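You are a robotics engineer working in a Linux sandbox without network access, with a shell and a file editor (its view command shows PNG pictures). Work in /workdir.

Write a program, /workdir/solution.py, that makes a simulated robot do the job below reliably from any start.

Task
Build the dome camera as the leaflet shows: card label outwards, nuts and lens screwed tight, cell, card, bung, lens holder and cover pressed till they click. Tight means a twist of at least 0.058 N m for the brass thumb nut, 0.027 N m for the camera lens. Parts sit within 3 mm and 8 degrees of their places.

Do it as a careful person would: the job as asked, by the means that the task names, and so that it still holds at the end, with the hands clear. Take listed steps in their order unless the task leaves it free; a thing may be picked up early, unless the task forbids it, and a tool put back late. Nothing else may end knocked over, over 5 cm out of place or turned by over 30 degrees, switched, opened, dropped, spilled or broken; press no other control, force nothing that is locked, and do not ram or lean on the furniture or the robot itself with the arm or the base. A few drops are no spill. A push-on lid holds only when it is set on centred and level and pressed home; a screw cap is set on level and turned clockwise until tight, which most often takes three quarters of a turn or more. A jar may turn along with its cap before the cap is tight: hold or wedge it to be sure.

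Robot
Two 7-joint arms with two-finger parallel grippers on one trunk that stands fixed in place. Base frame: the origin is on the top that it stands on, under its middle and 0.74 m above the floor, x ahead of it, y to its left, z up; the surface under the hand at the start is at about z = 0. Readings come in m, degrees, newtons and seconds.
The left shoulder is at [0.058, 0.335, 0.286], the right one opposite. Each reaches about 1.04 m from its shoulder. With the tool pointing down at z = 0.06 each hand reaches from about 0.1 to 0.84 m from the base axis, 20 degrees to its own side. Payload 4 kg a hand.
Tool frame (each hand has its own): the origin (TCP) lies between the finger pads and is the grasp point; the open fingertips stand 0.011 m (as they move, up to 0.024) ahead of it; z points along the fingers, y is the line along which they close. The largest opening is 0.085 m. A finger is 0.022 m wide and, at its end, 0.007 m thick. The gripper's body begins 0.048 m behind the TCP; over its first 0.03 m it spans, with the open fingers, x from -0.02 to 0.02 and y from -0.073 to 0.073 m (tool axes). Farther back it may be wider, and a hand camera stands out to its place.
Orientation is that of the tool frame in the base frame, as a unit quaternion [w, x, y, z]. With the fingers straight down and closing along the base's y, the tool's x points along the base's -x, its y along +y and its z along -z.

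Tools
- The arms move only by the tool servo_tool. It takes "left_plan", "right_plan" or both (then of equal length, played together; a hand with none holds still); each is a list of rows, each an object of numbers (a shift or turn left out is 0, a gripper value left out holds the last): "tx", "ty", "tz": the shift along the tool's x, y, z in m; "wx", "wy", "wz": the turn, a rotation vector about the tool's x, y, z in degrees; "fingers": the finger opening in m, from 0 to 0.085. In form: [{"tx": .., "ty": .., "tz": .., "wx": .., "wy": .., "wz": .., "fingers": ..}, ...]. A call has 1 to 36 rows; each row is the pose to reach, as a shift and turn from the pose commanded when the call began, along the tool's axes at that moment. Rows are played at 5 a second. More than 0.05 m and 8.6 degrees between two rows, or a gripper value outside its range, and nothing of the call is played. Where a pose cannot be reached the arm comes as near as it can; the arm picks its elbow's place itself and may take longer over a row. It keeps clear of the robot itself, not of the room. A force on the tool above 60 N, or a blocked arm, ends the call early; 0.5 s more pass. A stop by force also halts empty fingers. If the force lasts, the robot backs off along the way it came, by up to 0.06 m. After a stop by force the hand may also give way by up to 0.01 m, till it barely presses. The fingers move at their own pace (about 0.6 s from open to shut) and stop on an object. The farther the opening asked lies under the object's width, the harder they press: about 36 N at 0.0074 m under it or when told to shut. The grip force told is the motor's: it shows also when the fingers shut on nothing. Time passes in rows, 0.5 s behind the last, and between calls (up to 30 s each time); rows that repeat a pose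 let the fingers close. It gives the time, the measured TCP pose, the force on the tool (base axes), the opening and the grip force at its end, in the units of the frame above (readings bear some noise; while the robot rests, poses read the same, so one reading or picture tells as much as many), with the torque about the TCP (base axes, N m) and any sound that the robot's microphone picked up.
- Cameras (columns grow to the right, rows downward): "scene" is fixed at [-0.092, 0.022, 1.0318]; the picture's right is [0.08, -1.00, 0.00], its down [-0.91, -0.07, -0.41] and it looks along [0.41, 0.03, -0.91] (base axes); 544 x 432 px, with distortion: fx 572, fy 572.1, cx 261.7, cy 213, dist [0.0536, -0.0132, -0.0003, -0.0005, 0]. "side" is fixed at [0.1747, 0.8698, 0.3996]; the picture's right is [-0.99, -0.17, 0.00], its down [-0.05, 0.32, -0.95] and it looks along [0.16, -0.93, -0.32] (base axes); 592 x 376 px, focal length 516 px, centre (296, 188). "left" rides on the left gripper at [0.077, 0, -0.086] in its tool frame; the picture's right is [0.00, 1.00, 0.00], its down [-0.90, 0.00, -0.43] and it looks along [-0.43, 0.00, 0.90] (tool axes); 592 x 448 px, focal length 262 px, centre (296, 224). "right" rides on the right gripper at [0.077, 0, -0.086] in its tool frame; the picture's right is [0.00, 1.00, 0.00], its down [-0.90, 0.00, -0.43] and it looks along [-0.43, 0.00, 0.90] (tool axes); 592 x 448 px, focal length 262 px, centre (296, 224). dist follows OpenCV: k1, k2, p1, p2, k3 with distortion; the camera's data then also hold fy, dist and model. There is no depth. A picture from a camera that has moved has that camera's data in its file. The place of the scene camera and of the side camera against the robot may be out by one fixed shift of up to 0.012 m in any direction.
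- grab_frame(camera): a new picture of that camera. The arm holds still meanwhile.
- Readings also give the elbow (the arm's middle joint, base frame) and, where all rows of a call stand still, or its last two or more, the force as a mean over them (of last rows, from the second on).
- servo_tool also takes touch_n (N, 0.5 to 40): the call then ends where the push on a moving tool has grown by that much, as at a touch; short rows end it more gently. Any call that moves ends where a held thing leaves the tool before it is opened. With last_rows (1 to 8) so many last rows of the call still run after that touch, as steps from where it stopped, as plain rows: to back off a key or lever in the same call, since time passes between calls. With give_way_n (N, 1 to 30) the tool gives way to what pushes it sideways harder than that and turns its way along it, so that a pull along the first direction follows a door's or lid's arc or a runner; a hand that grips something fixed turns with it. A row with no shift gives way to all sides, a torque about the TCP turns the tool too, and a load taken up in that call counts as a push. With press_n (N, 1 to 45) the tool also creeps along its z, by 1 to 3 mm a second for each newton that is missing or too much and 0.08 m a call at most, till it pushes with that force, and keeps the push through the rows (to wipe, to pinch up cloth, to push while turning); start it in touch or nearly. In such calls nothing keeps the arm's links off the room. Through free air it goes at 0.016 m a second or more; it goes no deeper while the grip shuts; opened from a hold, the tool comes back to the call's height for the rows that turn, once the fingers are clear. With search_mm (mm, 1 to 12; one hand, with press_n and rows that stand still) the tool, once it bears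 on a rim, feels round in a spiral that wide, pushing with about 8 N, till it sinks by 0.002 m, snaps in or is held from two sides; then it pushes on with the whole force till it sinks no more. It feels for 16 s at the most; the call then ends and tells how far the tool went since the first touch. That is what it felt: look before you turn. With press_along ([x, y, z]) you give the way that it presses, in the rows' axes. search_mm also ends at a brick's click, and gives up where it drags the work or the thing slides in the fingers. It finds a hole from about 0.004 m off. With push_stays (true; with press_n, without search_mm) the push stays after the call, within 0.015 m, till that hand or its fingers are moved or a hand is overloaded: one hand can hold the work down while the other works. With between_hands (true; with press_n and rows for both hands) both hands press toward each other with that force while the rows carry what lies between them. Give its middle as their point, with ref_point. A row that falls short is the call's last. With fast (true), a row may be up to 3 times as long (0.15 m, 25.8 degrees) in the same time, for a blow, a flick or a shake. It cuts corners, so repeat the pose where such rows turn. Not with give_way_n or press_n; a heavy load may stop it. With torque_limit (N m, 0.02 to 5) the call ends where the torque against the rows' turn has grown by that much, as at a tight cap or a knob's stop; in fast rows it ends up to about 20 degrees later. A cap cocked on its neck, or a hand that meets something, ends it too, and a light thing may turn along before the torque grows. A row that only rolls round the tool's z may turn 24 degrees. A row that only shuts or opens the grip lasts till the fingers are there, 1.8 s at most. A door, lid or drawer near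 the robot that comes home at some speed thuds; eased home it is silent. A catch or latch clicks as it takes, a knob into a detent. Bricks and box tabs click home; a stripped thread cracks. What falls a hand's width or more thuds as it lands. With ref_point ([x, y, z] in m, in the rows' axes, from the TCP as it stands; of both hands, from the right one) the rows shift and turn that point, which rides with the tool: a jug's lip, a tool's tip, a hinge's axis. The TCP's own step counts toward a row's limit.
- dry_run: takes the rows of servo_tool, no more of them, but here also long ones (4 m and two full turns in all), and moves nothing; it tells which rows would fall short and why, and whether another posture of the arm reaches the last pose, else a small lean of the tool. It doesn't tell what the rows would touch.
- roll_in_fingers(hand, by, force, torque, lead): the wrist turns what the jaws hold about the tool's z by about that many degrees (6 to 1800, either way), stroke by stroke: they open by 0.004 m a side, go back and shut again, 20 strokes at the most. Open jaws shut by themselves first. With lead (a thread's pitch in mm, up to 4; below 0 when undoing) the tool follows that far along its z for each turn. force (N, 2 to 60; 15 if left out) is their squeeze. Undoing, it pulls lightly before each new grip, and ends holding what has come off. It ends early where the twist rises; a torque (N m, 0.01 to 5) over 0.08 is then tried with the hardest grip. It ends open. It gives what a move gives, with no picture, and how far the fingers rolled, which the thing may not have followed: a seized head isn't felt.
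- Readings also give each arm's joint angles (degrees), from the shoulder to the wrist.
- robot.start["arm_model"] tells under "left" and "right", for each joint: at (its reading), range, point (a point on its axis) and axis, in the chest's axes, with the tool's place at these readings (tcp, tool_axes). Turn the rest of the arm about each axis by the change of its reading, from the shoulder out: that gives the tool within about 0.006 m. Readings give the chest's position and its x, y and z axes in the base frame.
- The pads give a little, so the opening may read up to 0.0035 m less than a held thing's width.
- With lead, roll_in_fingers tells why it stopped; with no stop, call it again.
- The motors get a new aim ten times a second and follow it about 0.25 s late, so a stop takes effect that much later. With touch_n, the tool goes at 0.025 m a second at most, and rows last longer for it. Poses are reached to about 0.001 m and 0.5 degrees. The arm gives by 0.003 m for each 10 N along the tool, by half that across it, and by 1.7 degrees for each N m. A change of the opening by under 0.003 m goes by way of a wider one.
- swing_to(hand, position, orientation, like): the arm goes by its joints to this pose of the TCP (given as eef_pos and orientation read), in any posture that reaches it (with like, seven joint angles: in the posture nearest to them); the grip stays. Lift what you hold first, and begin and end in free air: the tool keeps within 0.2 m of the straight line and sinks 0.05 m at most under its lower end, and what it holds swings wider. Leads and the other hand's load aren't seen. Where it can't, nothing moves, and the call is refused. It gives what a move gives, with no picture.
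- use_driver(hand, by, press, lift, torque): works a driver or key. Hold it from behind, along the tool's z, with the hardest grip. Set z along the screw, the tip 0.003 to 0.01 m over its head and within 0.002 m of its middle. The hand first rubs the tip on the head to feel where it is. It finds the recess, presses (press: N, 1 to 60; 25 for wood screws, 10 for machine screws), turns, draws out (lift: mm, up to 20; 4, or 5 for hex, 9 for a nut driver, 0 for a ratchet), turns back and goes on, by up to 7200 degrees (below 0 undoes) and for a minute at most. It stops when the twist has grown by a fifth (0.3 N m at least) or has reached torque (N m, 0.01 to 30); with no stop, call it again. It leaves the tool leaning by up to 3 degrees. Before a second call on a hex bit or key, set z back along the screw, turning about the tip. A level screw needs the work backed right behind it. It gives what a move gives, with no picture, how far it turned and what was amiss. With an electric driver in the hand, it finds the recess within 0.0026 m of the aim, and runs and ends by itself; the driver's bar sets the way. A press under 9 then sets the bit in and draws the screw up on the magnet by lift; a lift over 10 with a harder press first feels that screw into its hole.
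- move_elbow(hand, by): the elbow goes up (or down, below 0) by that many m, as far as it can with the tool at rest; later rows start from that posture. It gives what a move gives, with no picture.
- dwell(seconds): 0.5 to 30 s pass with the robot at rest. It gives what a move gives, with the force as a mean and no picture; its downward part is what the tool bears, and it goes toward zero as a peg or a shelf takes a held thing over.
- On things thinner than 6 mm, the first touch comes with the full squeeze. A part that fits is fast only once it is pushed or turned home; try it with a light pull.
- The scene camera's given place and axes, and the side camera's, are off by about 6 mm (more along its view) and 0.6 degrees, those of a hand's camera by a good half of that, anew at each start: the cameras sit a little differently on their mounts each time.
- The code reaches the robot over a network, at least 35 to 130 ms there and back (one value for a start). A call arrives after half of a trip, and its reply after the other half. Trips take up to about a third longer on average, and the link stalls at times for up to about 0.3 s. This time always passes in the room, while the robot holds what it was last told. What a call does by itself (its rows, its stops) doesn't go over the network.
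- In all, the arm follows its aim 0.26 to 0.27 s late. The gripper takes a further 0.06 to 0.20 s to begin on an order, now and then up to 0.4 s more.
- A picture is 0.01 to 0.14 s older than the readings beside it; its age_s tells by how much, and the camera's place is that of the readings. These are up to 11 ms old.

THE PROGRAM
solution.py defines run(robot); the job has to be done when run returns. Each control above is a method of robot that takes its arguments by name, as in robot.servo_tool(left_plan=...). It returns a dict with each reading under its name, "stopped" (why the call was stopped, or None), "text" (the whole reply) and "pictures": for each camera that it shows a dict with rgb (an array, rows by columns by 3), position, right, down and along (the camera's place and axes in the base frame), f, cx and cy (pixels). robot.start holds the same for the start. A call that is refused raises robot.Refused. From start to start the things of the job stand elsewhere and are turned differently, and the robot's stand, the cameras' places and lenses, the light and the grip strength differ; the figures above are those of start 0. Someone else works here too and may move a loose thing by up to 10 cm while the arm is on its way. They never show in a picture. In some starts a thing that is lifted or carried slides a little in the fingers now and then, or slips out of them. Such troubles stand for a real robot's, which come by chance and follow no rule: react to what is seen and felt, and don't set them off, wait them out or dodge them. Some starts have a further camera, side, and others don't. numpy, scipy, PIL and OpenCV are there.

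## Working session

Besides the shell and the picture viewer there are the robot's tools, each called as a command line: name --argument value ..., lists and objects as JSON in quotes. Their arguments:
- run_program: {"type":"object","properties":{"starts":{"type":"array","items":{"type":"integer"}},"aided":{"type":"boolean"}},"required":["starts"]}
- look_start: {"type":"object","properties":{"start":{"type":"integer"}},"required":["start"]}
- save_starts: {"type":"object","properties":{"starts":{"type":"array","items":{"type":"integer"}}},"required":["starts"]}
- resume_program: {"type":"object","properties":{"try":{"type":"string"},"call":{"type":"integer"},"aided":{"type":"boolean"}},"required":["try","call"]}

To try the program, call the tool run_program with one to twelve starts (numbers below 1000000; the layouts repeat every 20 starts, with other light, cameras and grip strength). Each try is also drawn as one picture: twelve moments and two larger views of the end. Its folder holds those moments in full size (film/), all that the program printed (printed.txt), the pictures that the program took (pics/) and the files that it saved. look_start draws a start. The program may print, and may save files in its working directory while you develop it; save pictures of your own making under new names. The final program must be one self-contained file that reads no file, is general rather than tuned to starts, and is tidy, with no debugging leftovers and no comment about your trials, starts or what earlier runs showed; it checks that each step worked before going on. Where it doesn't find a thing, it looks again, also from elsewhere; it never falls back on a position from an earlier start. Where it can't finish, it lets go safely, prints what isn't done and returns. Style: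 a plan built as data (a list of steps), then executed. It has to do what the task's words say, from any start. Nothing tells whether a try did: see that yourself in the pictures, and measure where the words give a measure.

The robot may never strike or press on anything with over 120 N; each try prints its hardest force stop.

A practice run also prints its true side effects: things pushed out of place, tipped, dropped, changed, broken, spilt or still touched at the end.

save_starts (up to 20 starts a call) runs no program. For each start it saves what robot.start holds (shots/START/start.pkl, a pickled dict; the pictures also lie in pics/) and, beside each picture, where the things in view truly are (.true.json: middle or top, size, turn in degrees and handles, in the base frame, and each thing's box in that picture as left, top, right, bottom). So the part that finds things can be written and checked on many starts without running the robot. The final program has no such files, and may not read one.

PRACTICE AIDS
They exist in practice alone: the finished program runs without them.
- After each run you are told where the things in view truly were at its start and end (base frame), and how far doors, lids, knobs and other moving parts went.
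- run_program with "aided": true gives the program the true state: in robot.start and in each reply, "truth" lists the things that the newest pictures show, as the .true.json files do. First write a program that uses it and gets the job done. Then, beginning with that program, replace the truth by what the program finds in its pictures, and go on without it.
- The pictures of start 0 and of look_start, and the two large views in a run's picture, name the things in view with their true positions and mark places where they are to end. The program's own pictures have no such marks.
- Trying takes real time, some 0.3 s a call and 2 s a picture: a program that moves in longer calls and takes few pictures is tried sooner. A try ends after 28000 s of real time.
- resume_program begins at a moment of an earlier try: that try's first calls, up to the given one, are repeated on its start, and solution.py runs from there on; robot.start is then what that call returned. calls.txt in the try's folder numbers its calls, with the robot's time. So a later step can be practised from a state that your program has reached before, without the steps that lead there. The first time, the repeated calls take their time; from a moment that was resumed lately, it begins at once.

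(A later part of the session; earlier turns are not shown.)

```bash
cd /workdir && cat src/a_geometry* src/b_arm*
```

```text
"""Builds the dome camera with two arms, guided by the hand cameras and by touch.

Lengths are in metres and angles in degrees; tables of sizes are written in millimetres.
"""
from contextlib import suppress
from dataclasses import dataclass, field, replace
from functools import cached_property, lru_cache
from heapq import heapify, heappop, heappush
from itertools import product

import cv2
import numpy as np
from scipy.optimize import least_squares
from scipy.spatial.transform import Rotation

MM = 0.001
X, Y, Z = np.eye(3)


class Trouble(Exception):
    """A move, a look or a fit did not work out."""


# ---------------------------------------------------------------- geometry

def mm(*values):
    return np.array(values, float) * MM


def unit(vector):
    return vector / np.maximum(np.linalg.norm(vector, axis=-1, keepdims=True), 1e-12)


def wrap(angle, period=360):
    return (angle + period / 2) % period - period / 2


def turn(rotvec):
    return cv2.Rodrigues(np.radians(np.asarray(rotvec, float)))[0]


def rotvec_of(matrix):
    return Rotation.from_matrix(matrix).as_rotvec(degrees=True)


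def heading(vector):
    return np.degrees(np.arctan2(vector[1], vector[0]))


def angle_between(first, second):
    return np.degrees(np.arccos(np.clip(unit(first) @ unit(second), -1, 1)))


def flat_distance(first, second):
    return np.linalg.norm((first - second)[..., :2], axis=-1)


def tool_axes(yaw, lean=0):
    """Fingers down. At yaw 0 the camera is on the robot's side; a lean above 0 lowers the camera."""
    return turn(Z * yaw) @ turn(-Y * lean) @ np.diag([-1.0, 1.0, -1.0])


@dataclass
class Pose:
    at: np.ndarray
    axes: np.ndarray = field(default_factory=lambda: np.eye(3))

    def __matmul__(self, other):
        return Pose(self.place(other.at), self.axes @ other.axes)

    def place(self, points):
        return points @ self.axes.T + self.at

    def local(self, points):
        return (points - self.at) @ self.axes

    def inverse(self):
        return Pose(-self.at @ self.axes, self.axes.T)

    def shifted(self, shift):
        return Pose(self.at + shift, self.axes)

    def backed(self, distance):
        return self.shifted(-self.axes[:, 2] * distance)

    @property
    def yaw(self):
        return heading(self.axes[:, 1]) - 90

    @property
    def tilt(self):
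        return angle_between(self.axes[:, 2], Z)


@dataclass
class Solid:
    """A box or a cylinder about its pose, given by half sizes. A cylinder may have a bore."""
    pose: Pose
    half: np.ndarray
    round: bool = False
    paint: str = ""
    bore: float = 0.0

    def distance(self, points):
        offset = np.abs(self.pose.local(points))
        over = offset - self.half
        if self.round:
            radius = np.hypot(offset[:, 0], offset[:, 1])
            over = np.c_[np.maximum(radius - self.half[0], self.bore - radius if self.bore else -1), over[:, 2]]
        return np.linalg.norm(np.maximum(over, 0), axis=1) + np.minimum(over.max(axis=1), 0)

    @cached_property
    def bounds(self):
        reach = np.abs(self.pose.axes) @ self.half
        return self.pose.at - reach, self.pose.at + reach

    def moved(self, pose):
        return replace(self, pose=pose @ self.pose)

    def corners(self):
        around = circle(12)[:, :2] if self.round else product((-1, 1), (-1, 1))
        return self.pose.place(np.array([(x, y, z) for x, y in around for z in (-1, 1)]) * self.half)


def circle(count):
    angles = np.arange(count) * 2 * np.pi / count
    return np.c_[np.cos(angles), np.sin(angles), np.zeros(count)]


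def block(xs, ys, zs, paint=""):
    ends = np.sort(mm(xs, ys, zs))
    return Solid(Pose(ends.mean(axis=1)), np.ptp(ends, axis=1) / 2, False, paint)


def post(x, y, radius, zs, paint="", bore=0):
    return Solid(Pose(mm(x, y, np.mean(zs))), mm(radius, radius, np.ptp(zs) / 2), True, paint, bore * MM)


def clearance(solids, points, radii=0.0, below=0.012):
    """The least gap, up to 0.012 m, between balls about the points and the solids that aren't that far below them all."""
    reach = np.reshape(radii, (-1, 1))
    low, high = (points - reach).min(axis=0) - [0.012, 0.012, below], (points + reach).max(axis=0) + 0.012
    near = [solid for solid in solids if np.all(solid.bounds[0] < high) and np.all(solid.bounds[1] > low)]
    return min([0.012] + [(solid.distance(points) - radii).min() for solid in near])

# ---------------------------------------------------------------- the arms

WIDE = 0.085
EXITS = ((0.125, 0), (0.18, 0), (0.18, 0.08), (0.24, 0.16))
TABLE_MIDDLE = np.array([0.33, 0, 0])
PARK_Z = 0.52
ROOM = 0.004
EASY_RANGES = np.array([140, 180, 105, 180, 180, 180, 180])
ROW_KEYS = ("tx", "ty", "tz", "wx", "wy", "wz")
TRUNK = [post(0, 0, 55, (0, 110)), block((-90, 80), (-32, 32), (70, 110)), block((-250, 25), (-25, 25), (100, 900))]


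def tip_reach(opening):
    """How far the fingertips stand ahead of the TCP."""
    return np.sqrt(0.0575 ** 2 - (opening / 2 - 0.0055) ** 2) - 0.033


def hand_blocks(opening):
    """The pads, their backs, the linkage, the body and the cameras, in the tool frame."""
    gap, tip = opening / 2 / MM, tip_reach(opening) / MM
    finger = [((-11, 11), (gap, gap + 7), (tip - 38, tip)), ((-8, 8), (gap + 7, gap + 13.5), (tip - 38, tip - 6)),
              ((-16, 16), (gap + 1, gap + 30), (tip - 56, tip - 38)),
              ((-20, 20), (gap, max(gap + 31, 67)), (-95, tip - 56))]
    blocks = [block(xs, np.multiply(ys, side), zs) for xs, ys, zs in finger for side in (1, -1)]
    return blocks + [block((-20, 20), (-42, 42), (-80, -48)), block((-39, 39), (-42, 42), (-150, -90)),
                     block((-56, -20), (-16, 16), (-122, -77)), block((62, 91), (-16, 16), (-120, -80)),
                     block((40, 102), (-16, 16), (-120, -100)), block((30, 90), (-46, 46), (-190, -130))]


@lru_cache(maxsize=None)
def _hand_points(opening_mm):
    points = []
    for index, solid in enumerate(hand_blocks(opening_mm * MM)):
        counts = np.ceil(solid.half * 2 / (0.004 if index < 4 else 0.012)).astype(int) + 1
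        grid = np.array(list(product(*(np.linspace(-1, 1, n) for n in counts))))
        points.append(solid.pose.place(grid[np.abs(grid).max(axis=1) == 1] * solid.half))
    return np.vstack(points)


def hand_points(opening):
    return _hand_points(round(opening / MM))


def upper(shape):
    """The points of a hand's shape that lie behind the fingers."""
    return shape[shape[:, 2] < -0.04]


def between(start, goal, pivot=None, long_way=False):
    """Poses from start to goal, a row apart: straight, or on an arc about the pivot."""
    spin = wrap(goal.yaw - start.yaw)
    if long_way:
        spin -= np.copysign(360, spin)
    rest = rotvec_of((turn(Z * spin) @ start.axes).T @ goal.axes)
    pivot, sweep = (start.at, 0) if pivot is None else (pivot, wrap(heading(goal.at - pivot) - heading(start.at - pivot)))
    first, last = start.at - pivot, turn(-Z * sweep) @ (goal.at - pivot)
    arc = np.radians(sweep) * max(np.hypot(*first[:2]), np.hypot(*last[:2]))
    count = int(max(np.hypot(np.linalg.norm(last - first), arc) / 0.044, np.hypot(spin, np.linalg.norm(rest)) / 7.8)) + 1
    return [Pose(pivot + turn(Z * sweep * s) @ (first + (last - first) * s), turn(Z * spin * s) @ start.axes @ turn(rest * s))
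            for s in np.linspace(0, 1, count + 1)[1:]]


def leg(start, goal):
    return between(start, goal) if np.linalg.norm(goal.at - start.at) > 0.002 or not np.allclose(start.axes, goal.axes) else []


def exits(pose):
    """Poses to travel by above this one: ever higher, ever nearer to the middle of the table, and also upright."""
    inward = unit((TABLE_MIDDLE - pose.at) * [1, 1, 0])
    attitudes = [pose.axes] + [tool_axes(pose.yaw)] * int(pose.tilt < 165)
    return [Pose(pose.at + Z * max(0, level - pose.at[2]) + inward * way, axes) for level, way in EXITS for axes in attitudes]


class Link:
    """The line to the robot; it keeps the newest readings and the sounds heard."""

    def __init__(self, robot):
        self.robot = robot
        self.reading, self.sounds = robot.start, []

    def call(self, control, **arguments):
        try:
            reply = getattr(self.robot, control)(**arguments)
        except self.robot.Refused as refusal:
            raise Trouble(f"{control} was refused: {refusal}") from refusal
        if "left_eef_pos" in reply:
            self.reading = reply
        self.sounds += str(reply.get("heard") or "").replace(",", " ").split()
        return reply


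class Arm:
    """One arm: its readings, its kinematics and its moves."""

    def __init__(self, link, name, obstacles):
        self.link, self.name, self.obstacles = link, name, obstacles
        self.side = 1 if name == "left" else -1
        self.other, self.splay, self.aim, self.load = None, 0, self.pose, None
        start = link.robot.start
        model, chest = start["arm_model"][name], Pose(np.array(start["chest position"]), np.array(start["chest axes"]).T)
        self.zero, self.limits = np.array(model["at"]), np.clip(model["range"], -EASY_RANGES[:, None], EASY_RANGES[:, None])
        self.pivots, self.hinges = chest.place(np.array(model["point"])), unit(np.array(model["axis"]) @ chest.axes.T)
        self.tool = chest @ Pose(np.array(model["tcp"]), turn(rotvec_of(np.array(model["tool_axes"]).T)))
        self.shoulder = np.r_[self.pivots[0][:2], self.pivots[1][2]]
        self.column = post(*self.shoulder[:2] / MM, 52, (0, 340))
        self.far_side = block((-250, 50), (0, -600 * self.side), (100, 900))

    def read(self, what):
        return np.array(self.link.reading[f"{self.name}_{what}"], float)

    @property
    def pose(self):
        return Pose(self.read("eef_pos"), Rotation.from_quat(np.roll(self.read("orientation"), -1)).as_matrix())

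    @property
    def joints(self):
        return self.read("joint angles")

    @property
    def opening(self):
        return float(self.read("opening"))

    def forward(self, joints):
        """The tool's pose, and each joint's place and axis."""
        axes, at, pivots, hinges = np.eye(3), np.zeros(3), [], []
        for pivot, hinge, angle in zip(self.pivots, self.hinges, joints - self.zero):
            pivots.append(axes @ pivot + at)
            hinges.append(axes @ hinge)
            axes = axes @ turn(hinge * angle)
            at = pivots[-1] - axes @ pivot
        return Pose(at, axes) @ self.tool, np.array(pivots), np.array(hinges)

    def solve(self, goal, joints, held=None):
        """The nearest joint angles that reach the goal, as the servo finds them, or None."""
        for _ in range(30):
            tool, pivots, hinges = self.forward(joints)
            error = np.r_[goal.at - tool.at, cv2.Rodrigues(goal.axes @ tool.axes.T)[0].ravel()]
            if np.abs(error).max() < 5e-4:
                return joints
            jacobian = np.vstack([np.cross(hinges, tool.at - pivots).T, hinges.T])
            if held is not None:
                jacobian[:, held] = 0
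            step = jacobian.T @ np.linalg.solve(jacobian @ jacobian.T + 1e-5 * np.eye(6), error)
            joints = joints + np.degrees(step) * min(1, 0.5 / np.abs(step).max())
        return None

    def slack(self, joints):
        """How far the joints are from their stops, and the shoulder from its dead point."""
        return min(*(joints - self.limits[:, 0]), *(self.limits[:, 1] - joints), np.hypot(joints[1], abs(joints[2]) - 90) - 20)

    def balls(self, joints):
        """The links, from the foot to the wrist, as a chain of balls."""
        tool, pivots, _ = self.forward(joints)
        chain = [(pivots[0] - Z * 0.11, pivots[1], 0.05), (pivots[1], pivots[3], 0.058), (pivots[3], pivots[5], 0.052),
                 (pivots[5], tool.backed(0.13).at, 0.048)]
        return (np.vstack([np.linspace(a, b, 12) for a, b, _ in chain]), np.repeat([r for _, _, r in chain], 12))

    def body(self, joints=None):
        """This arm as an obstacle for the other."""
        joints = self.joints if joints is None else joints
        return ([Solid(Pose(centre), np.full(3, radius), True) for centre, radius in zip(*self.balls(joints))][::2]
                + [solid.moved(self.forward(joints)[0]) for solid in hand_blocks(WIDE)])

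    def shape(self, opening):
        """Points on the hand and on what it holds, in the tool frame."""
        load = [self.load.pose.place(self.load.kind.corners)] if self.load else []
        return np.vstack([hand_points(opening)[::3]] + load)

    def room(self, joints, solids, shape):
        """The least gap that this posture leaves to the solids, to the arm's own column and to the joints' stops."""
        centres, radii = self.balls(joints)
        return min(self.slack(joints) * ROOM / 2.5, clearance([self.column], centres[36:], radii[36:]),
                   clearance(solids + [self.far_side], centres[14:], radii[14:]),
                   clearance(solids + [self.column], self.forward(joints)[0].place(shape)))

    def keeps_clear(self, postures, solids, shape, wanted=ROOM):
        """Whether these postures leave room enough. From a cramped first one, it will do that they get no worse."""
        needed = -np.inf
        for joints in postures:
            room = -1 if joints is None else self.room(joints, solids, shape)
            if room < needed:
                return False
            needed = max(needed, min(wanted, room - 0.001))
        return True

    def follow(self, joints, path, solids, shape, wanted=ROOM):
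        """The posture in which the servo would end this path, or None if it would not get through."""
        passed = [joints]

        def postures():
            yield joints
            for pose in path:
                passed.append(self.solve(pose, passed[-1]))
                yield passed[-1]

        return passed[-1] if self.keeps_clear(postures(), solids, shape, wanted) else None

    def postures(self, goal):
        """Postures that reach the goal, the one with the elbow straight above the arm first."""
        azimuth = heading(goal.backed(0.31).at - self.shoulder)
        roll = -self.side * wrap(goal.yaw - azimuth - 180)
        for swivel in (0, 30, -30, 60, -60):
            joints = self.solve(goal, np.array([-self.side * azimuth + 0.7 * swivel, 25, swivel, 100, 0, 60, roll]), held=2)
            if joints is not None:
                yield wrap(joints)

    def servo(self, path, fingers=None, **options):
        """One call through these poses. Its rows count from the pose last commanded, the aim."""
        back, rows = self.aim.inverse(), []
        for pose in path:
            step = back @ pose
            rows.append(dict(zip(ROW_KEYS, np.r_[step.at, rotvec_of(step.axes)].tolist())))
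            if fingers is not None:
                rows[-1]["fingers"] = float(fingers)
        reply = self.link.call("servo_tool", **{f"{self.name}_plan": rows}, **options)
        astray = np.linalg.norm(self.pose.at - path[-1].at) > 0.005
        self.aim = self.pose if reply["stopped"] or astray or "press_n" in options else path[-1]
        return reply

    def play(self, path, fingers=None):
        """Through these poses in free air."""
        while path:
            turns = [np.linalg.norm(rotvec_of(self.aim.axes.T @ pose.axes)) for pose in path[:36]]
            count = next((i for i, angle in enumerate(turns) if angle > 160), len(turns))
            reply = self.servo(path[:count], fingers)
            if reply["stopped"] or np.linalg.norm(self.pose.at - path[count - 1].at) > 0.008:
                raise Trouble(f"the {self.name} arm did not get through: {reply['stopped'] or 'it fell short'}")
            path = path[count:]

    def move(self, goal, fingers=None):
        self.play(between(self.aim, goal), fingers)

    def settle(self, goal, within=0.0006):
        """Goes to a pose in free air and corrects it till it reads right."""
        self.move(goal)
        for _ in range(3):
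            error = self.pose.inverse() @ goal
            tilt = rotvec_of(error.axes)
            if np.hypot(*error.at[:2]) < within and abs(error.at[2]) < 2 * within and np.abs(tilt).max() < 0.7:
                break
            self.move(self.aim @ Pose(0.7 * error.at, turn(0.7 * tilt * (np.abs(tilt) > 0.4))))
        self.aim = goal

    def rest(self, seconds=0.5):
        return self.link.call("dwell", seconds=seconds)

    def grip(self, opening):
        return self.servo([self.aim] * 2, opening)

    def posture_for(self, goal, solids, shape, onward=(), wanted=ROOM):
        """A posture at the goal from which the onward path can be followed, or None."""
        return next((joints for joints in self.postures(goal) if self.room(joints, solids, shape) > wanted + 0.001
                     and self.follow(joints, onward, solids, upper(shape), wanted) is not None), None)

    def servo_path(self, goal, solids, shape, onward):
        """A path up, across and down to the goal that leaves a good posture for going onward, or None."""
        pairs = sorted(product(enumerate(exits(self.aim)), enumerate(exits(goal))), key=lambda pair: pair[0][0] + pair[1][0])
        for ((_, top), (_, over)), long_way in product(pairs[:12], (False, True)):
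            path = leg(self.aim, top) + between(top, over, self.shoulder, long_way) + leg(over, goal)
            joints = self.follow(self.joints, path, solids, shape)
            if joints is not None and abs(joints[2]) < 75 and self.follow(joints, onward, solids, upper(shape)) is not None:
                return path
        return None

    def swing_path(self, goal, solids, shape, onward):
        """A path up, the postures to swing through by the joints, and the last of these poses; or None."""
        parked = next(self.postures(self.parking(0)))
        for over, top in product(*([pose for pose in exits(end) if pose.at[2] > 0.15] for end in (goal, self.aim))):
            first = self.follow(self.joints, leg(self.aim, top), solids, shape)
            last = self.posture_for(over, solids, shape, leg(over, goal) + list(onward))
            if first is None or last is None or self.follow(last, leg(over, goal), solids, shape) is None:
                continue
            for stops in ([last], [np.r_[parked[:6], first[6]], last], [parked, last]):
                if self.keeps_clear(np.vstack([np.linspace(a, b, 16) for a, b in zip([first] + stops, stops)]), solids, shape):
                    return leg(self.aim, top), stops
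        return None

    def swing(self, joints):
        pose = self.forward(joints)[0]
        reply = self.link.call("swing_to", hand=self.name, position=pose.at.tolist(), like=joints.tolist(),
                               orientation=np.roll(Rotation.from_matrix(pose.axes).as_quat(), 1).tolist())
        self.rest()
        self.aim = self.pose
        if reply["stopped"]:
            raise Trouble(f"the {self.name} arm was stopped: {reply['stopped']}")

    def travel(self, goal, fingers=None, onward=()):
        """Goes to a pose in free air, over everything that stands on the table."""
        solids, shape = self.obstacles() + self.other.body(), self.shape(max(fingers or 0, self.opening))
        path = self.servo_path(goal, solids, shape, onward)
        if path is None:
            way = self.swing_path(goal, solids, shape, onward)
            if way is None:
                raise Trouble(f"the {self.name} arm has no clear way to its goal")
            self.play(way[0], fingers)
            for joints in way[1]:
                self.swing(joints)
            path = between(self.aim, goal)
        self.play(path, fingers)

    def parking(self, roll):
        """A pose high up and out to the side, with the wrist rolled by that much."""
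        azimuth = self.side * self.splay
        return Pose(self.shoulder * [1, 1, 0] + turn(Z * azimuth) @ [0.28, 0, PARK_Z], tool_axes(azimuth + 180 - self.side * roll))

    def parked_body(self):
        return self.body(next(self.postures(self.parking(0))))

    def park(self):
        """Goes out of the other arm's way."""
        goal = self.parking(np.clip(self.joints[6], -140, 140))
        if np.linalg.norm(self.pose.at - goal.at) > 0.03:
            self.travel(goal)
```

```bash
cd /workdir && cat src/c_kit* src/d_vision*
```

```text
# ---------------------------------------------------------------- the kit

MAT_Z = 0.008
STUDS = ((-20, -20), (-20, 20), (21, 0))

# Each paint's log brightness against the mat and its log red and log blue over green, then their spreads.
PAINTS = {
    "white": ((0.30, 0.03, -0.06), (0.35, 0.06, 0.08)),
    "metal": ((0.00, 0.04, -0.04), (0.55, 0.09, 0.13)),
    "grey": ((-0.25, -0.01, 0.05), (0.28, 0.05, 0.06)),
    "slate": ((-0.47, -0.01, 0.04), (0.28, 0.06, 0.07)),
    "black": ((-0.80, 0.00, 0.02), (0.42, 0.10, 0.10)),
    "glass": ((-0.55, -0.08, 0.30), (0.45, 0.10, 0.16)),
    "purple": ((0.00, 0.24, 0.46), (0.40, 0.11, 0.17)),
    "orange": ((0.30, 0.56, -0.50), (0.35, 0.11, 0.25)),
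    "brass": ((0.00, 0.20, -0.75), (0.50, 0.11, 0.27)),
    "yellow": ((0.15, 0.16, -0.70), (0.45, 0.10, 0.25)),
    "red": ((-0.05, 0.90, -0.04), (0.35, 0.32, 0.12)),
    "blue": ((0.00, -0.18, 0.42), (0.40, 0.14, 0.20)),
    "green": ((-0.10, -0.45, -0.35), (0.40, 0.22, 0.20)),
}


def trace(piece):
    """Points on a piece's edges with the edges' directions; the piece lies left of its top edges."""
    points, ways = [], []
    if piece.round:
        for radius, sense in [(piece.half[0], 1)] + [(piece.bore, -1)] * (piece.bore > 0):
            spokes = circle(int(np.clip(radius / MM * 3, 10, 60)))
            points += [spokes * radius + Z * end * piece.half[2] for end in (1, -1)]
            ways += [np.cross(Z, spokes) * sense] * 2
    else:
        for way, side, up in ((X, Y, Z), (Y, -X, Z), (Z, X, Y)):
            count = int(min(np.abs(piece.half @ way) / MM * 0.8, 12))
            steps = (np.arange(count)[:, None] + 0.5) / max(count, 1) * 2 - 1
            for across, end in product((1, -1), (1, -1)):
                points.append((steps * way + across * side + end * up) * piece.half)
                ways.append(np.tile(-across * way, (count, 1)))
    return piece.pose.place(np.vstack(points)), np.vstack(ways) @ piece.pose.axes.T


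def coat(piece):
    """Points spread over a piece's faces, with their normals."""
    if piece.round:
        count = int(np.clip(piece.half[0] / MM * 1.6, 6, 30))
        radii = [(piece.half[0] + piece.bore) / 2] if piece.bore else [piece.half[0] * 0.3, piece.half[0] * 0.7]
        faces = [(circle(count) * radius + Z * end * piece.half[2], Z * end) for radius in radii for end in (1, -1)]
        levels = [level for level in (-0.55, 0, 0.55) if piece.half[2] > (0.004 if level else 0.002)]
        faces += [(circle(count) * piece.half[0] + Z * level * piece.half[2], circle(count)) for level in levels]
    else:
        grid = np.array(list(product((-0.6, 0, 0.6), (-0.6, 0, 0.6), (1,))))
        faces = [(np.roll(grid * [1, 1, end], axis, 1) * piece.half, np.roll(Z * end, axis))
                 for axis in range(3) for end in (1, -1) if np.roll(piece.half, -axis)[:2].min() > 0.001]
    return (piece.pose.place(np.vstack([points for points, _ in faces] + [np.empty((0, 3))])),
            np.vstack([np.broadcast_to(normal, points.shape) for points, normal in faces] + [np.empty((0, 3))]))


class Kind:
    """A kind of part: its pieces about the middle of its foot, and how many the kit holds.

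    The bulk has no edges that a picture shows. The look repeats after a turn by the period; 0 means round.
    """

    def __init__(self, name, pieces, count=1, period=0, bulk=()):
        self.name, self.pieces, self.count, self.period, self.bulk = name, pieces, count, period, list(bulk)
        self.corners = np.vstack([piece.corners() for piece in pieces + self.bulk])
        self.height, self.radius = self.corners[:, 2].max(), np.abs(self.corners[:, :2]).max()
        traces, coats = [trace(piece) for piece in pieces], [coat(piece) for piece in pieces]
        self.edges, self.ways = (np.vstack(column) for column in zip(*traces))
        self.bright = np.concatenate([(points[:, 2] > piece.corners()[:, 2].max() - 1e-6) & (piece.paint == "white")
                                      for piece, (points, _) in zip(pieces, traces)])
        self.skin, self.normals = (np.vstack(column) for column in zip(*coats))
        self.paints = np.repeat([PAINTS[piece.paint] for piece in pieces], [len(points) for points, _ in coats], axis=0)


@dataclass(eq=False)
class Part:
    kind: Kind
    pose: Pose
    score: float = 0.0
    checked: bool = False

    @property
    def middle(self):
        return self.pose.place(Z * self.kind.height / 2)

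    @property
    def merit(self):
        """The score, marked down for a stance that is seldom met with."""
        return self.score * np.interp(self.pose.tilt, (5, 9, 50, 70), (1, 0.68, 0.68, 0.8))

    def reversed(self):
        """The part turned end for end."""
        return replace(self, pose=self.pose @ Pose(Z * self.kind.height, turn(X * 180)))

    def solids(self):
        return [piece.moved(self.pose) for piece in self.kind.pieces + self.kind.bulk]


def board(paint, *fittings):
    return [block((-28, 28), (-28, 28), (0, 1.6), paint), *fittings] + [post(x, y, 2.5, (1.6, 1.61), "black") for x, y in STUDS]


BASE = Kind("base", [post(0, 0, 62.2, (14, 22.5), "white", 60.2), post(6, -45.3, 9.7, (14, 24), "black", 7.6),
                     post(6, 45.3, 9.1, (14, 23.5), "white", 7.1), post(45.2, -22, 10, (14, 23.5), "white", 6.2),
                     block((-49.5, -43.7), (-14.4, 14.4), (14, 29), "metal")]
            + [post(x, y, 4.4, (14, 20.5), "white") for x, y in STUDS] + [post(x, y, 1.9, (20.5, 43), "metal") for x, y in STUDS],
            period=360)
CELL = Kind("cell", [post(0, 0, 7, (0, 25), "purple"), post(0, 0, 5.5, (25, 25.3), "metal")])
CAPSULE = Kind("capsule", [post(0, 0, 6.5, (0, 24), "orange")])
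GROOVES = Kind("capsule's grooves", [post(0, 0, 6.55, zs, "orange") for zs in ((14.4, 18.5), (16.9, 21))])
BUNG = Kind("bung", [post(0, 0, 5.6, (0, 9), "grey"), post(0, 0, 9.3, (9, 19), "grey")])
CARD = Kind("card", [block((-1.05, 1.05), (-12, 12), (0, 32), "blue"), block((-1.15, -1.05), (-10, 10), (17.5, 30.5), "white"),
                     block((1.05, 1.15), (-10, 10), (0.5, 7), "brass")], period=360)
BLUE_BOARD = Kind("blue board", board("blue", block((-7, 7), (-9, 9), (1.6, 11), "yellow"),
                                      block((-22.5, -15.5), (-7, 7), (1.6, 2.8), "slate"),
                                      block((1.5, 10.5), (14.5, 23.5), (1.6, 2.8), "slate"),
                                      *(post(x, -20, 3.1, (1.6, 9), "metal") for x in (-0.5, 8.5))), period=360)
SPACER = Kind("spacer", [post(0, 0, 6, (0, 12), "white", 2.3)], 3)
GREEN_BOARD = Kind("green board", board("green", block((-25, -20), (-8, 8), (1.6, 4.6), "white"),
                                        block((-1, 11), (15, 25), (1.6, 2.8), "slate"),
                                        block((-2, 12), (-24, -16), (1.6, 2.8), "slate"),
                                        *(block(xs, ys, (1.6, 5.6), "black") for edge in ((10.5, 12.3), (-12.3, -10.5))
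                                          for xs, ys in ((edge, (-12.3, 12.3)), ((-12.3, 12.3), edge)))), period=360)
NUT = Kind("nut", [post(0, 0, 6.75, (0, 10), "brass", 2.2)], 3)
HOLDER = Kind("lens holder", [block((-10, 10), (-10, 10), (0, 12), "black"), post(0, 0, 8.6, (12, 20), "black", 6.3)],
              period=90)
RING = Kind("lamp ring", [post(0, 0, 25, (0, 5), "red", 9.5)] + [post(x, y, 2, (5, 6), "metal") for x, y, _ in circle(12) * 20.5],
            period=30)
LENS = Kind("lens", [post(0, 0, 5.8, (0, 7), "black"), post(0, 0, 9.9, (7, 20.5), "black"),
                     post(0, 0, 8.6, (20.5, 21), "metal", 7), post(0, 0, 7, (20.5, 20.9), "glass")])
COLLAR = Kind("collar", [post(0, 0, 15.5, (0, 18), "slate", 11)])
COVER = Kind("cover", [post(0, 0, 66, (0, 29), "white"), post(0, 0, 27.5, (47, 48), "slate")],
             bulk=[post(0, 0, 60, (29, 40)), post(0, 0, 44, (40, 46)), post(0, 0, 27.5, (46, 90))])
SCATTERED = (CELL, CAPSULE, BUNG, SPACER, NUT, HOLDER, LENS, COLLAR)
KIT = SCATTERED + (CARD, BLUE_BOARD, GREEN_BOARD, RING, COVER)


# ---------------------------------------------------------------- seeing

SIGHT = 0.33
RAY_STEPS = np.r_[0.2, 0.6:6:0.9, 7:40:2.5] * MM


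def unhidden(pieces, points, eye):
    """Which of the points the eye sees past the pieces."""
    rays = (points[:, None] + unit(eye - points)[:, None] * RAY_STEPS[:, None]).reshape(-1, 3)
    inside = np.any([piece.distance(rays) < -0.00005 for piece in pieces], axis=0)
    return ~inside.reshape(-1, len(RAY_STEPS)).any(axis=1)


def outline(kind, eye, covering=()):
    """The edges that an eye in the part's frame sees: points, directions, and which have a bright face to their left."""
    points, ways = [kind.edges], [kind.ways]
    for piece in kind.pieces:
        count = int(piece.half[2] / MM * 0.8)
        toward = (eye - piece.pose.at) * [1, 1, 0]
        if piece.round and count and np.linalg.norm(toward) > 1.5 * piece.half[0]:
            angle = np.degrees(np.arccos(piece.half[0] / np.linalg.norm(toward)))
            levels = ((np.arange(count)[:, None] + 0.5) / count * 2 - 1) * Z * piece.half[2]
            points += [piece.pose.at + turn(Z * side * angle) @ unit(toward) * piece.half[0] + levels for side in (1, -1)]
            ways += [np.tile(Z, (count, 1))] * 2
    points, ways = np.vstack(points), np.vstack(ways)
    seen = unhidden(kind.pieces + list(covering), points, eye)
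    return points[seen], ways[seen], np.r_[kind.bright, np.zeros(len(points) - len(kind.bright), bool)][seen]


def lookup(image, pixels, smooth=cv2.INTER_LINEAR):
    return cv2.remap(image, np.ascontiguousarray(pixels, np.float32), None, smooth, borderMode=cv2.BORDER_CONSTANT)


class Camera:
    """What is learnt about a hand camera: how it sits on its mount, and its colour cast."""

    def __init__(self):
        self.offset = Pose(np.zeros(3))
        self.cast = None


class View:
    """One picture, with the solids that hide some of it."""

    def __init__(self, picture, camera, hiding):
        self.camera, self.focus = camera, picture["f"]
        self.centre = np.array([picture["cx"], picture["cy"]]) - 0.5
        self.mount = Pose(np.array(picture["position"]), np.array([picture[key] for key in ("right", "down", "along")]).T)
        rgb = picture["rgb"].astype(np.float32)
        self.free = np.zeros(rgb.shape[:2], np.float32)
        self.free[3:-3, 3:-3] = 1
        for solid in hiding:
            self.hide(solid)
        self.tones = cv2.GaussianBlur(np.sqrt(rgb + 8), (0, 0), 0.7)
        self.grain = self.edge_field()
        self.colours = self.colour_field(cv2.GaussianBlur(rgb, (0, 0), 0.7))

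    @property
    def pose(self):
        return self.mount @ self.camera.offset

    def pixels(self, local):
        return local[..., :2] / np.maximum(local[..., 2:], 0.005) * self.focus + self.centre

    def project(self, points):
        return self.pixels(self.pose.local(points))

    def hide(self, solid):
        corners = self.pose.local(solid.corners())
        points = np.linspace(corners[:, None], corners[None], 6).reshape(-1, 3)
        pixels = self.pixels(points[points[:, 2] > 0.012])
        if len(pixels):
            cv2.fillConvexPoly(self.free, cv2.convexHull(pixels.round().astype(np.int32)), 0)

    def edge_field(self):
        """The edges' directions as doubled angles, of length near 1 where an edge is clear."""
        across, down = (cv2.Sobel(self.tones, -1, *order, ksize=3, scale=0.125) for order in ((1, 0), (0, 1)))
        xx, yy, xy = ((a * b).mean(axis=2) for a, b in ((across, across), (down, down), (across, down)))
        return np.dstack([yy - xx, -2 * xy]) / (xx + yy + 0.15 ** 2)[..., None]

    def colour_field(self, rgb):
        """Colours as in PAINTS. The mat is grey, and the table is about as blue as the mat."""
        if self.camera.cast is None:
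            seen = rgb[self.free > 0]
            plain = seen[(np.ptp(seen, axis=1) < 0.3 * seen[:, 1]) & (seen[:, 1] > np.median(seen[:, 1]))]
            self.camera.cast = np.median(plain / plain[:, 1:2], axis=0)
        logs = np.log(rgb / self.camera.cast + 8)
        blue = np.clip(rgb[::2, ::2, 2] / self.camera.cast[2], 0, 255).astype(np.uint8)
        known = self.free[::2, ::2]
        filling = cv2.GaussianBlur(blue * known, (0, 0), 8) / (cv2.GaussianBlur(known, (0, 0), 8) + 1e-6)
        light = cv2.medianBlur(np.where(known > 0, blue, filling).astype(np.uint8), 45)
        light = np.log(cv2.resize(light, rgb.shape[1::-1]) + np.float32(8))
        return np.dstack([logs.max(axis=2) - light, logs[..., 0] - logs[..., 1], logs[..., 2] - logs[..., 1]])

    def shows(self, points):
        local = self.pose.local(points)
        return (lookup(self.free, self.pixels(local)[None])[0] > 0.99) & (np.linalg.norm(local, axis=1) < SIGHT)

    def blobs(self, scale, height):
        """Where things stand out from their ground, taken to be at that height. The scale is 1 for small parts."""
        tones = cv2.resize(np.clip(self.tones * 15, 0, 255).astype(np.uint8), None, fx=1 / scale, fy=1 / scale)
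        odd = np.linalg.norm(tones.astype(np.float32) - cv2.medianBlur(tones, 51), axis=2) / 15
        odd = cv2.GaussianBlur(np.log1p(odd) * cv2.resize(self.free, odd.shape[::-1]), (0, 0), 4)
        pixels = np.argwhere((odd == cv2.dilate(odd, np.ones((17, 17)))) & (odd > 0.6))[:, ::-1] * scale
        rays = unit(np.c_[(pixels - self.centre) / self.focus, np.ones(len(pixels))] @ self.pose.axes.T)
        ranges = (height - self.pose.at[2]) / np.minimum(rays[:, 2], -1e-3)
        return (self.pose.at + rays * ranges[:, None])[ranges < SIGHT]

    def directions(self, points, ways):
        return unit(self.project(points + ways * 1e-4) - self.project(points))

    def match(self, part, shifts, covering=()):
        """For each shift of the part: how well its edges and its colours fit, and how much of it is in the picture."""
        kind, back = part.kind, part.pose.inverse()
        eye, covering = back.place(self.pose.at), [solid.moved(back) for solid in covering]
        points, ways, _ = outline(kind, eye, covering)
        facing = np.flatnonzero(np.sum(unit(eye - kind.skin) * kind.normals, axis=1) > 0.25)
        facing = facing[unhidden(kind.pieces + covering, kind.skin[facing], eye)]
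        if not len(points) or not len(facing):
            return np.zeros((3, len(shifts)))
        points, ways = part.pose.place(points), ways @ part.pose.axes.T
        x, y = self.directions(points, ways).T
        pixels = self.project(points + shifts[:, None])
        free = lookup(self.free, pixels)
        edges = np.sum(lookup(self.grain, pixels) * np.c_[x * x - y * y, 2 * x * y], axis=2)
        pixels = self.project(part.pose.place(kind.skin[facing]) + shifts[:, None])
        shade = np.outer(0.6 * (np.clip(kind.normals[facing] @ part.pose.axes[2], 0, 1) - 1), X)
        misfit = np.sum(((lookup(self.colours, pixels) - kind.paints[facing, 0] - shade) / kind.paints[facing, 1]) ** 2, axis=2)
        shown = lookup(self.free, pixels)
        return np.array([(edges * free).sum(axis=1) / (free.sum(axis=1) + 1),
                         (shown / (1 + (misfit / 4) ** 2)).sum(axis=1) / (shown.sum(axis=1) + 1), free.mean(axis=1)])

    def find_edges(self, part, reach, covering=()):
        """The part's edge points, each with the picture's nearest edge across it: normal, place along it and weight."""
        back = part.pose.inverse()
        local, ways, bright = outline(part.kind, back.place(self.pose.at), [solid.moved(back) for solid in covering])
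        points = part.pose.place(local)
        pixels = self.project(points)
        normals = self.directions(points, ways @ part.pose.axes.T) @ np.array([[0, -1], [1, 0]])
        steps = np.arange(-reach - 1, reach + 1.01, 0.25)
        tones = lookup(self.tones, pixels[:, None] + steps[:, None] * normals[:, None], cv2.INTER_CUBIC)
        rise, steps = tones[:, 4:] - tones[:, :-4], steps[2:-2]
        strength = np.where((bright & (part.pose.tilt < 40))[:, None], rise.mean(axis=2), np.sqrt((rise ** 2).mean(axis=2)))
        before, here, after = strength[:, :-2], strength[:, 1:-1], strength[:, 2:]
        peaks = np.where((here >= before) & (here >= after), np.maximum(here, 0), 0)
        chosen = np.arange(len(points)), (np.sqrt(peaks) * np.exp(-0.5 * (steps[1:-1] / reach) ** 2)).argmax(axis=1)
        finer = np.clip(0.5 * (before - after) / np.minimum(before - 2 * here + after, -1e-6), -0.5, 0.5)
        found = np.sum(pixels * normals, axis=1) + steps[1:-1][chosen[1]] + 0.25 * finer[chosen]
        return local, normals, found, np.clip(peaks[chosen] / 0.4, 0, 1) * (lookup(self.free, pixels[None])[0] > 0.99)


def nudged(part, change, axes=np.eye(3)):
    """The part shifted (mm) and turned about its middle, both in the given axes."""
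    spin = turn(axes @ change[3:])
    return Part(part.kind, Pose(part.middle + axes @ change[:3] * MM + spin @ (part.pose.at - part.middle), spin @ part.pose.axes))


def align(views, part, spread, axes=np.eye(3), reaches=(3, 2, 1.5), covering=(), camera=None):
    """Moves the part, by about the spread at most, till its outline lies on the pictures' edges.

    If a camera is given, its place on its mount is fitted as well.
    """
    spread = np.r_[spread, [3, 3, 3, 0.4, 0.4, 0.4] if camera else []]
    loose = spread > 0
    first = camera.offset if camera else None

    def attempt(values):
        change = np.zeros(len(spread))
        change[loose] = values * spread[loose]
        if camera:
            camera.offset = first @ Pose(change[6:9] * MM, turn(change[9:]))
        return nudged(part, change[:6], axes)

    def misses(values, found):
        pose = attempt(values).pose
        return np.concatenate([(np.sum(view.project(pose.place(points)) * normals, axis=1) - places) * weights
                               for view, (points, normals, places, weights) in zip(views, found)] + [0.3 * values])

    values = np.zeros(loose.sum())
    for reach in reaches:
        found = [view.find_edges(attempt(values), reach, covering) for view in views]
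        values = least_squares(misses, values, args=(found,), loss="cauchy", f_scale=reach / 3, max_nfev=8, xtol=1e-3).x
    return attempt(values)


def rate(views, part, shifts=np.zeros((1, 3)), covering=()):
    """How well the part, at each shift, agrees with the views that show it: from 0 to 1."""
    edges, colours, shown = np.stack([view.match(part, shifts, covering) for view in views], axis=1)
    weights = np.clip(shown * 2 - 0.7, 0, 1)
    return (np.maximum(edges, 0) * colours * weights).sum(axis=0) / np.maximum(weights.sum(axis=0), 0.7)


def rated(views, part, covering=()):
    return Part(part.kind, part.pose, rate(views, part, covering=covering)[0])


def best(parts):
    return max(parts, key=lambda part: part.merit)


def spots(reach, step):
    steps = np.arange(-round(reach / step), round(reach / step) + 1) * step
    return np.array(list(product(steps, steps, [0])))


def best_shift(views, part, shifts, covering=()):
    scores = rate(views, part, shifts, covering)
    return Part(part.kind, part.pose.shifted(shifts[scores.argmax()]), scores.max())


def stances(kind, odd):
    """The ways in which a part may rest: upright, or else upside down, leaning or lying."""
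    spins = [turn(Z * yaw) for yaw in range(0, kind.period or 1, 15)]
    if not odd:
        return spins
    return ([spin @ turn(X * 180) for spin in spins]
            + [turn(Z * yaw) @ turn(Y * 25) @ turn(-Z * yaw) @ spin for yaw in range(0, 360, 45) for spin in spins[::2]]
            + [turn(Z * yaw) @ turn(Y * 90) for yaw in range(0, 360, 15)])


def resting(kind, axes, point, floor):
    """The part with its middle over the point and its lowest corner on the floor."""
    foot = point - axes[:, 2] * kind.height / 2
    return Part(kind, Pose(np.r_[foot[:2], floor - (kind.corners @ axes[2]).min()], axes))


def fit(views, guesses, reach):
    """The guess that agrees best with the views, once it is shifted by up to the reach and trimmed."""
    rough = sorted((best_shift(views, guess, spots(reach, 0.0017)) for guess in guesses), key=lambda part: -part.merit)
    trimmed = [align(views, part, (1.5, 1.5, 0, 0, 0, 6 * bool(part.kind.period or part.pose.tilt > 5)), reaches=(2.5, 1.5))
               for part in rough[:3] if part.score > 0.6 * rough[0].score > 0.04]
    return best([rated(views, part) for part in trimmed] + rough[:1])


def find_base(views):
    """The base, wherever it stands in front of the robot."""
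    tiles = product(np.arange(0.2, 0.45, 0.1), np.arange(-0.3, 0.35, 0.1))
    base = best(best_shift(views, Part(BASE, Pose(np.array([x, y, 0]))), spots(0.05, 0.0025)) for x, y in tiles)
    return best_shift(views, base, spots(0.003, 0.001))


def calibrate(views, camera, base):
    """Fits the camera's place on its mount together with the base's pose."""
    trials = []
    for depth in np.arange(-12, 13, 3) * MM:
        camera.offset = Pose(Z * depth)
        seen = [best_shift([view], base, spots(0.012, 0.0012)) for view in views]
        trials.append((sum(part.score for part in seen), depth, [view.project(part.middle) for view, part in zip(views, seen)]))
    _, depth, pixels = max(trials, key=lambda trial: trial[0])

    def misses(values):
        camera.offset = Pose(np.r_[values[:2] * MM, depth])
        return np.ravel([view.project(base.middle + mm(*values[2:], 0)) - pixel for view, pixel in zip(views, pixels)])

    values = least_squares(misses, np.zeros(4), loss="soft_l1").x
    camera.offset, base = Pose(np.r_[values[:2] * MM, depth]), nudged(base, np.r_[values[2:], 0, 0, 0, 0])
    for spread, reaches in (((1, 1, 0, 0, 0, 0), (3, 3, 2)), ((1, 1, 0, 0, 0, 0.3), (2, 1.5, 1.5))):
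        base = align(views, base, spread, reaches=reaches, camera=camera)
    base.score = rate(views, base)[0]
    return base
```

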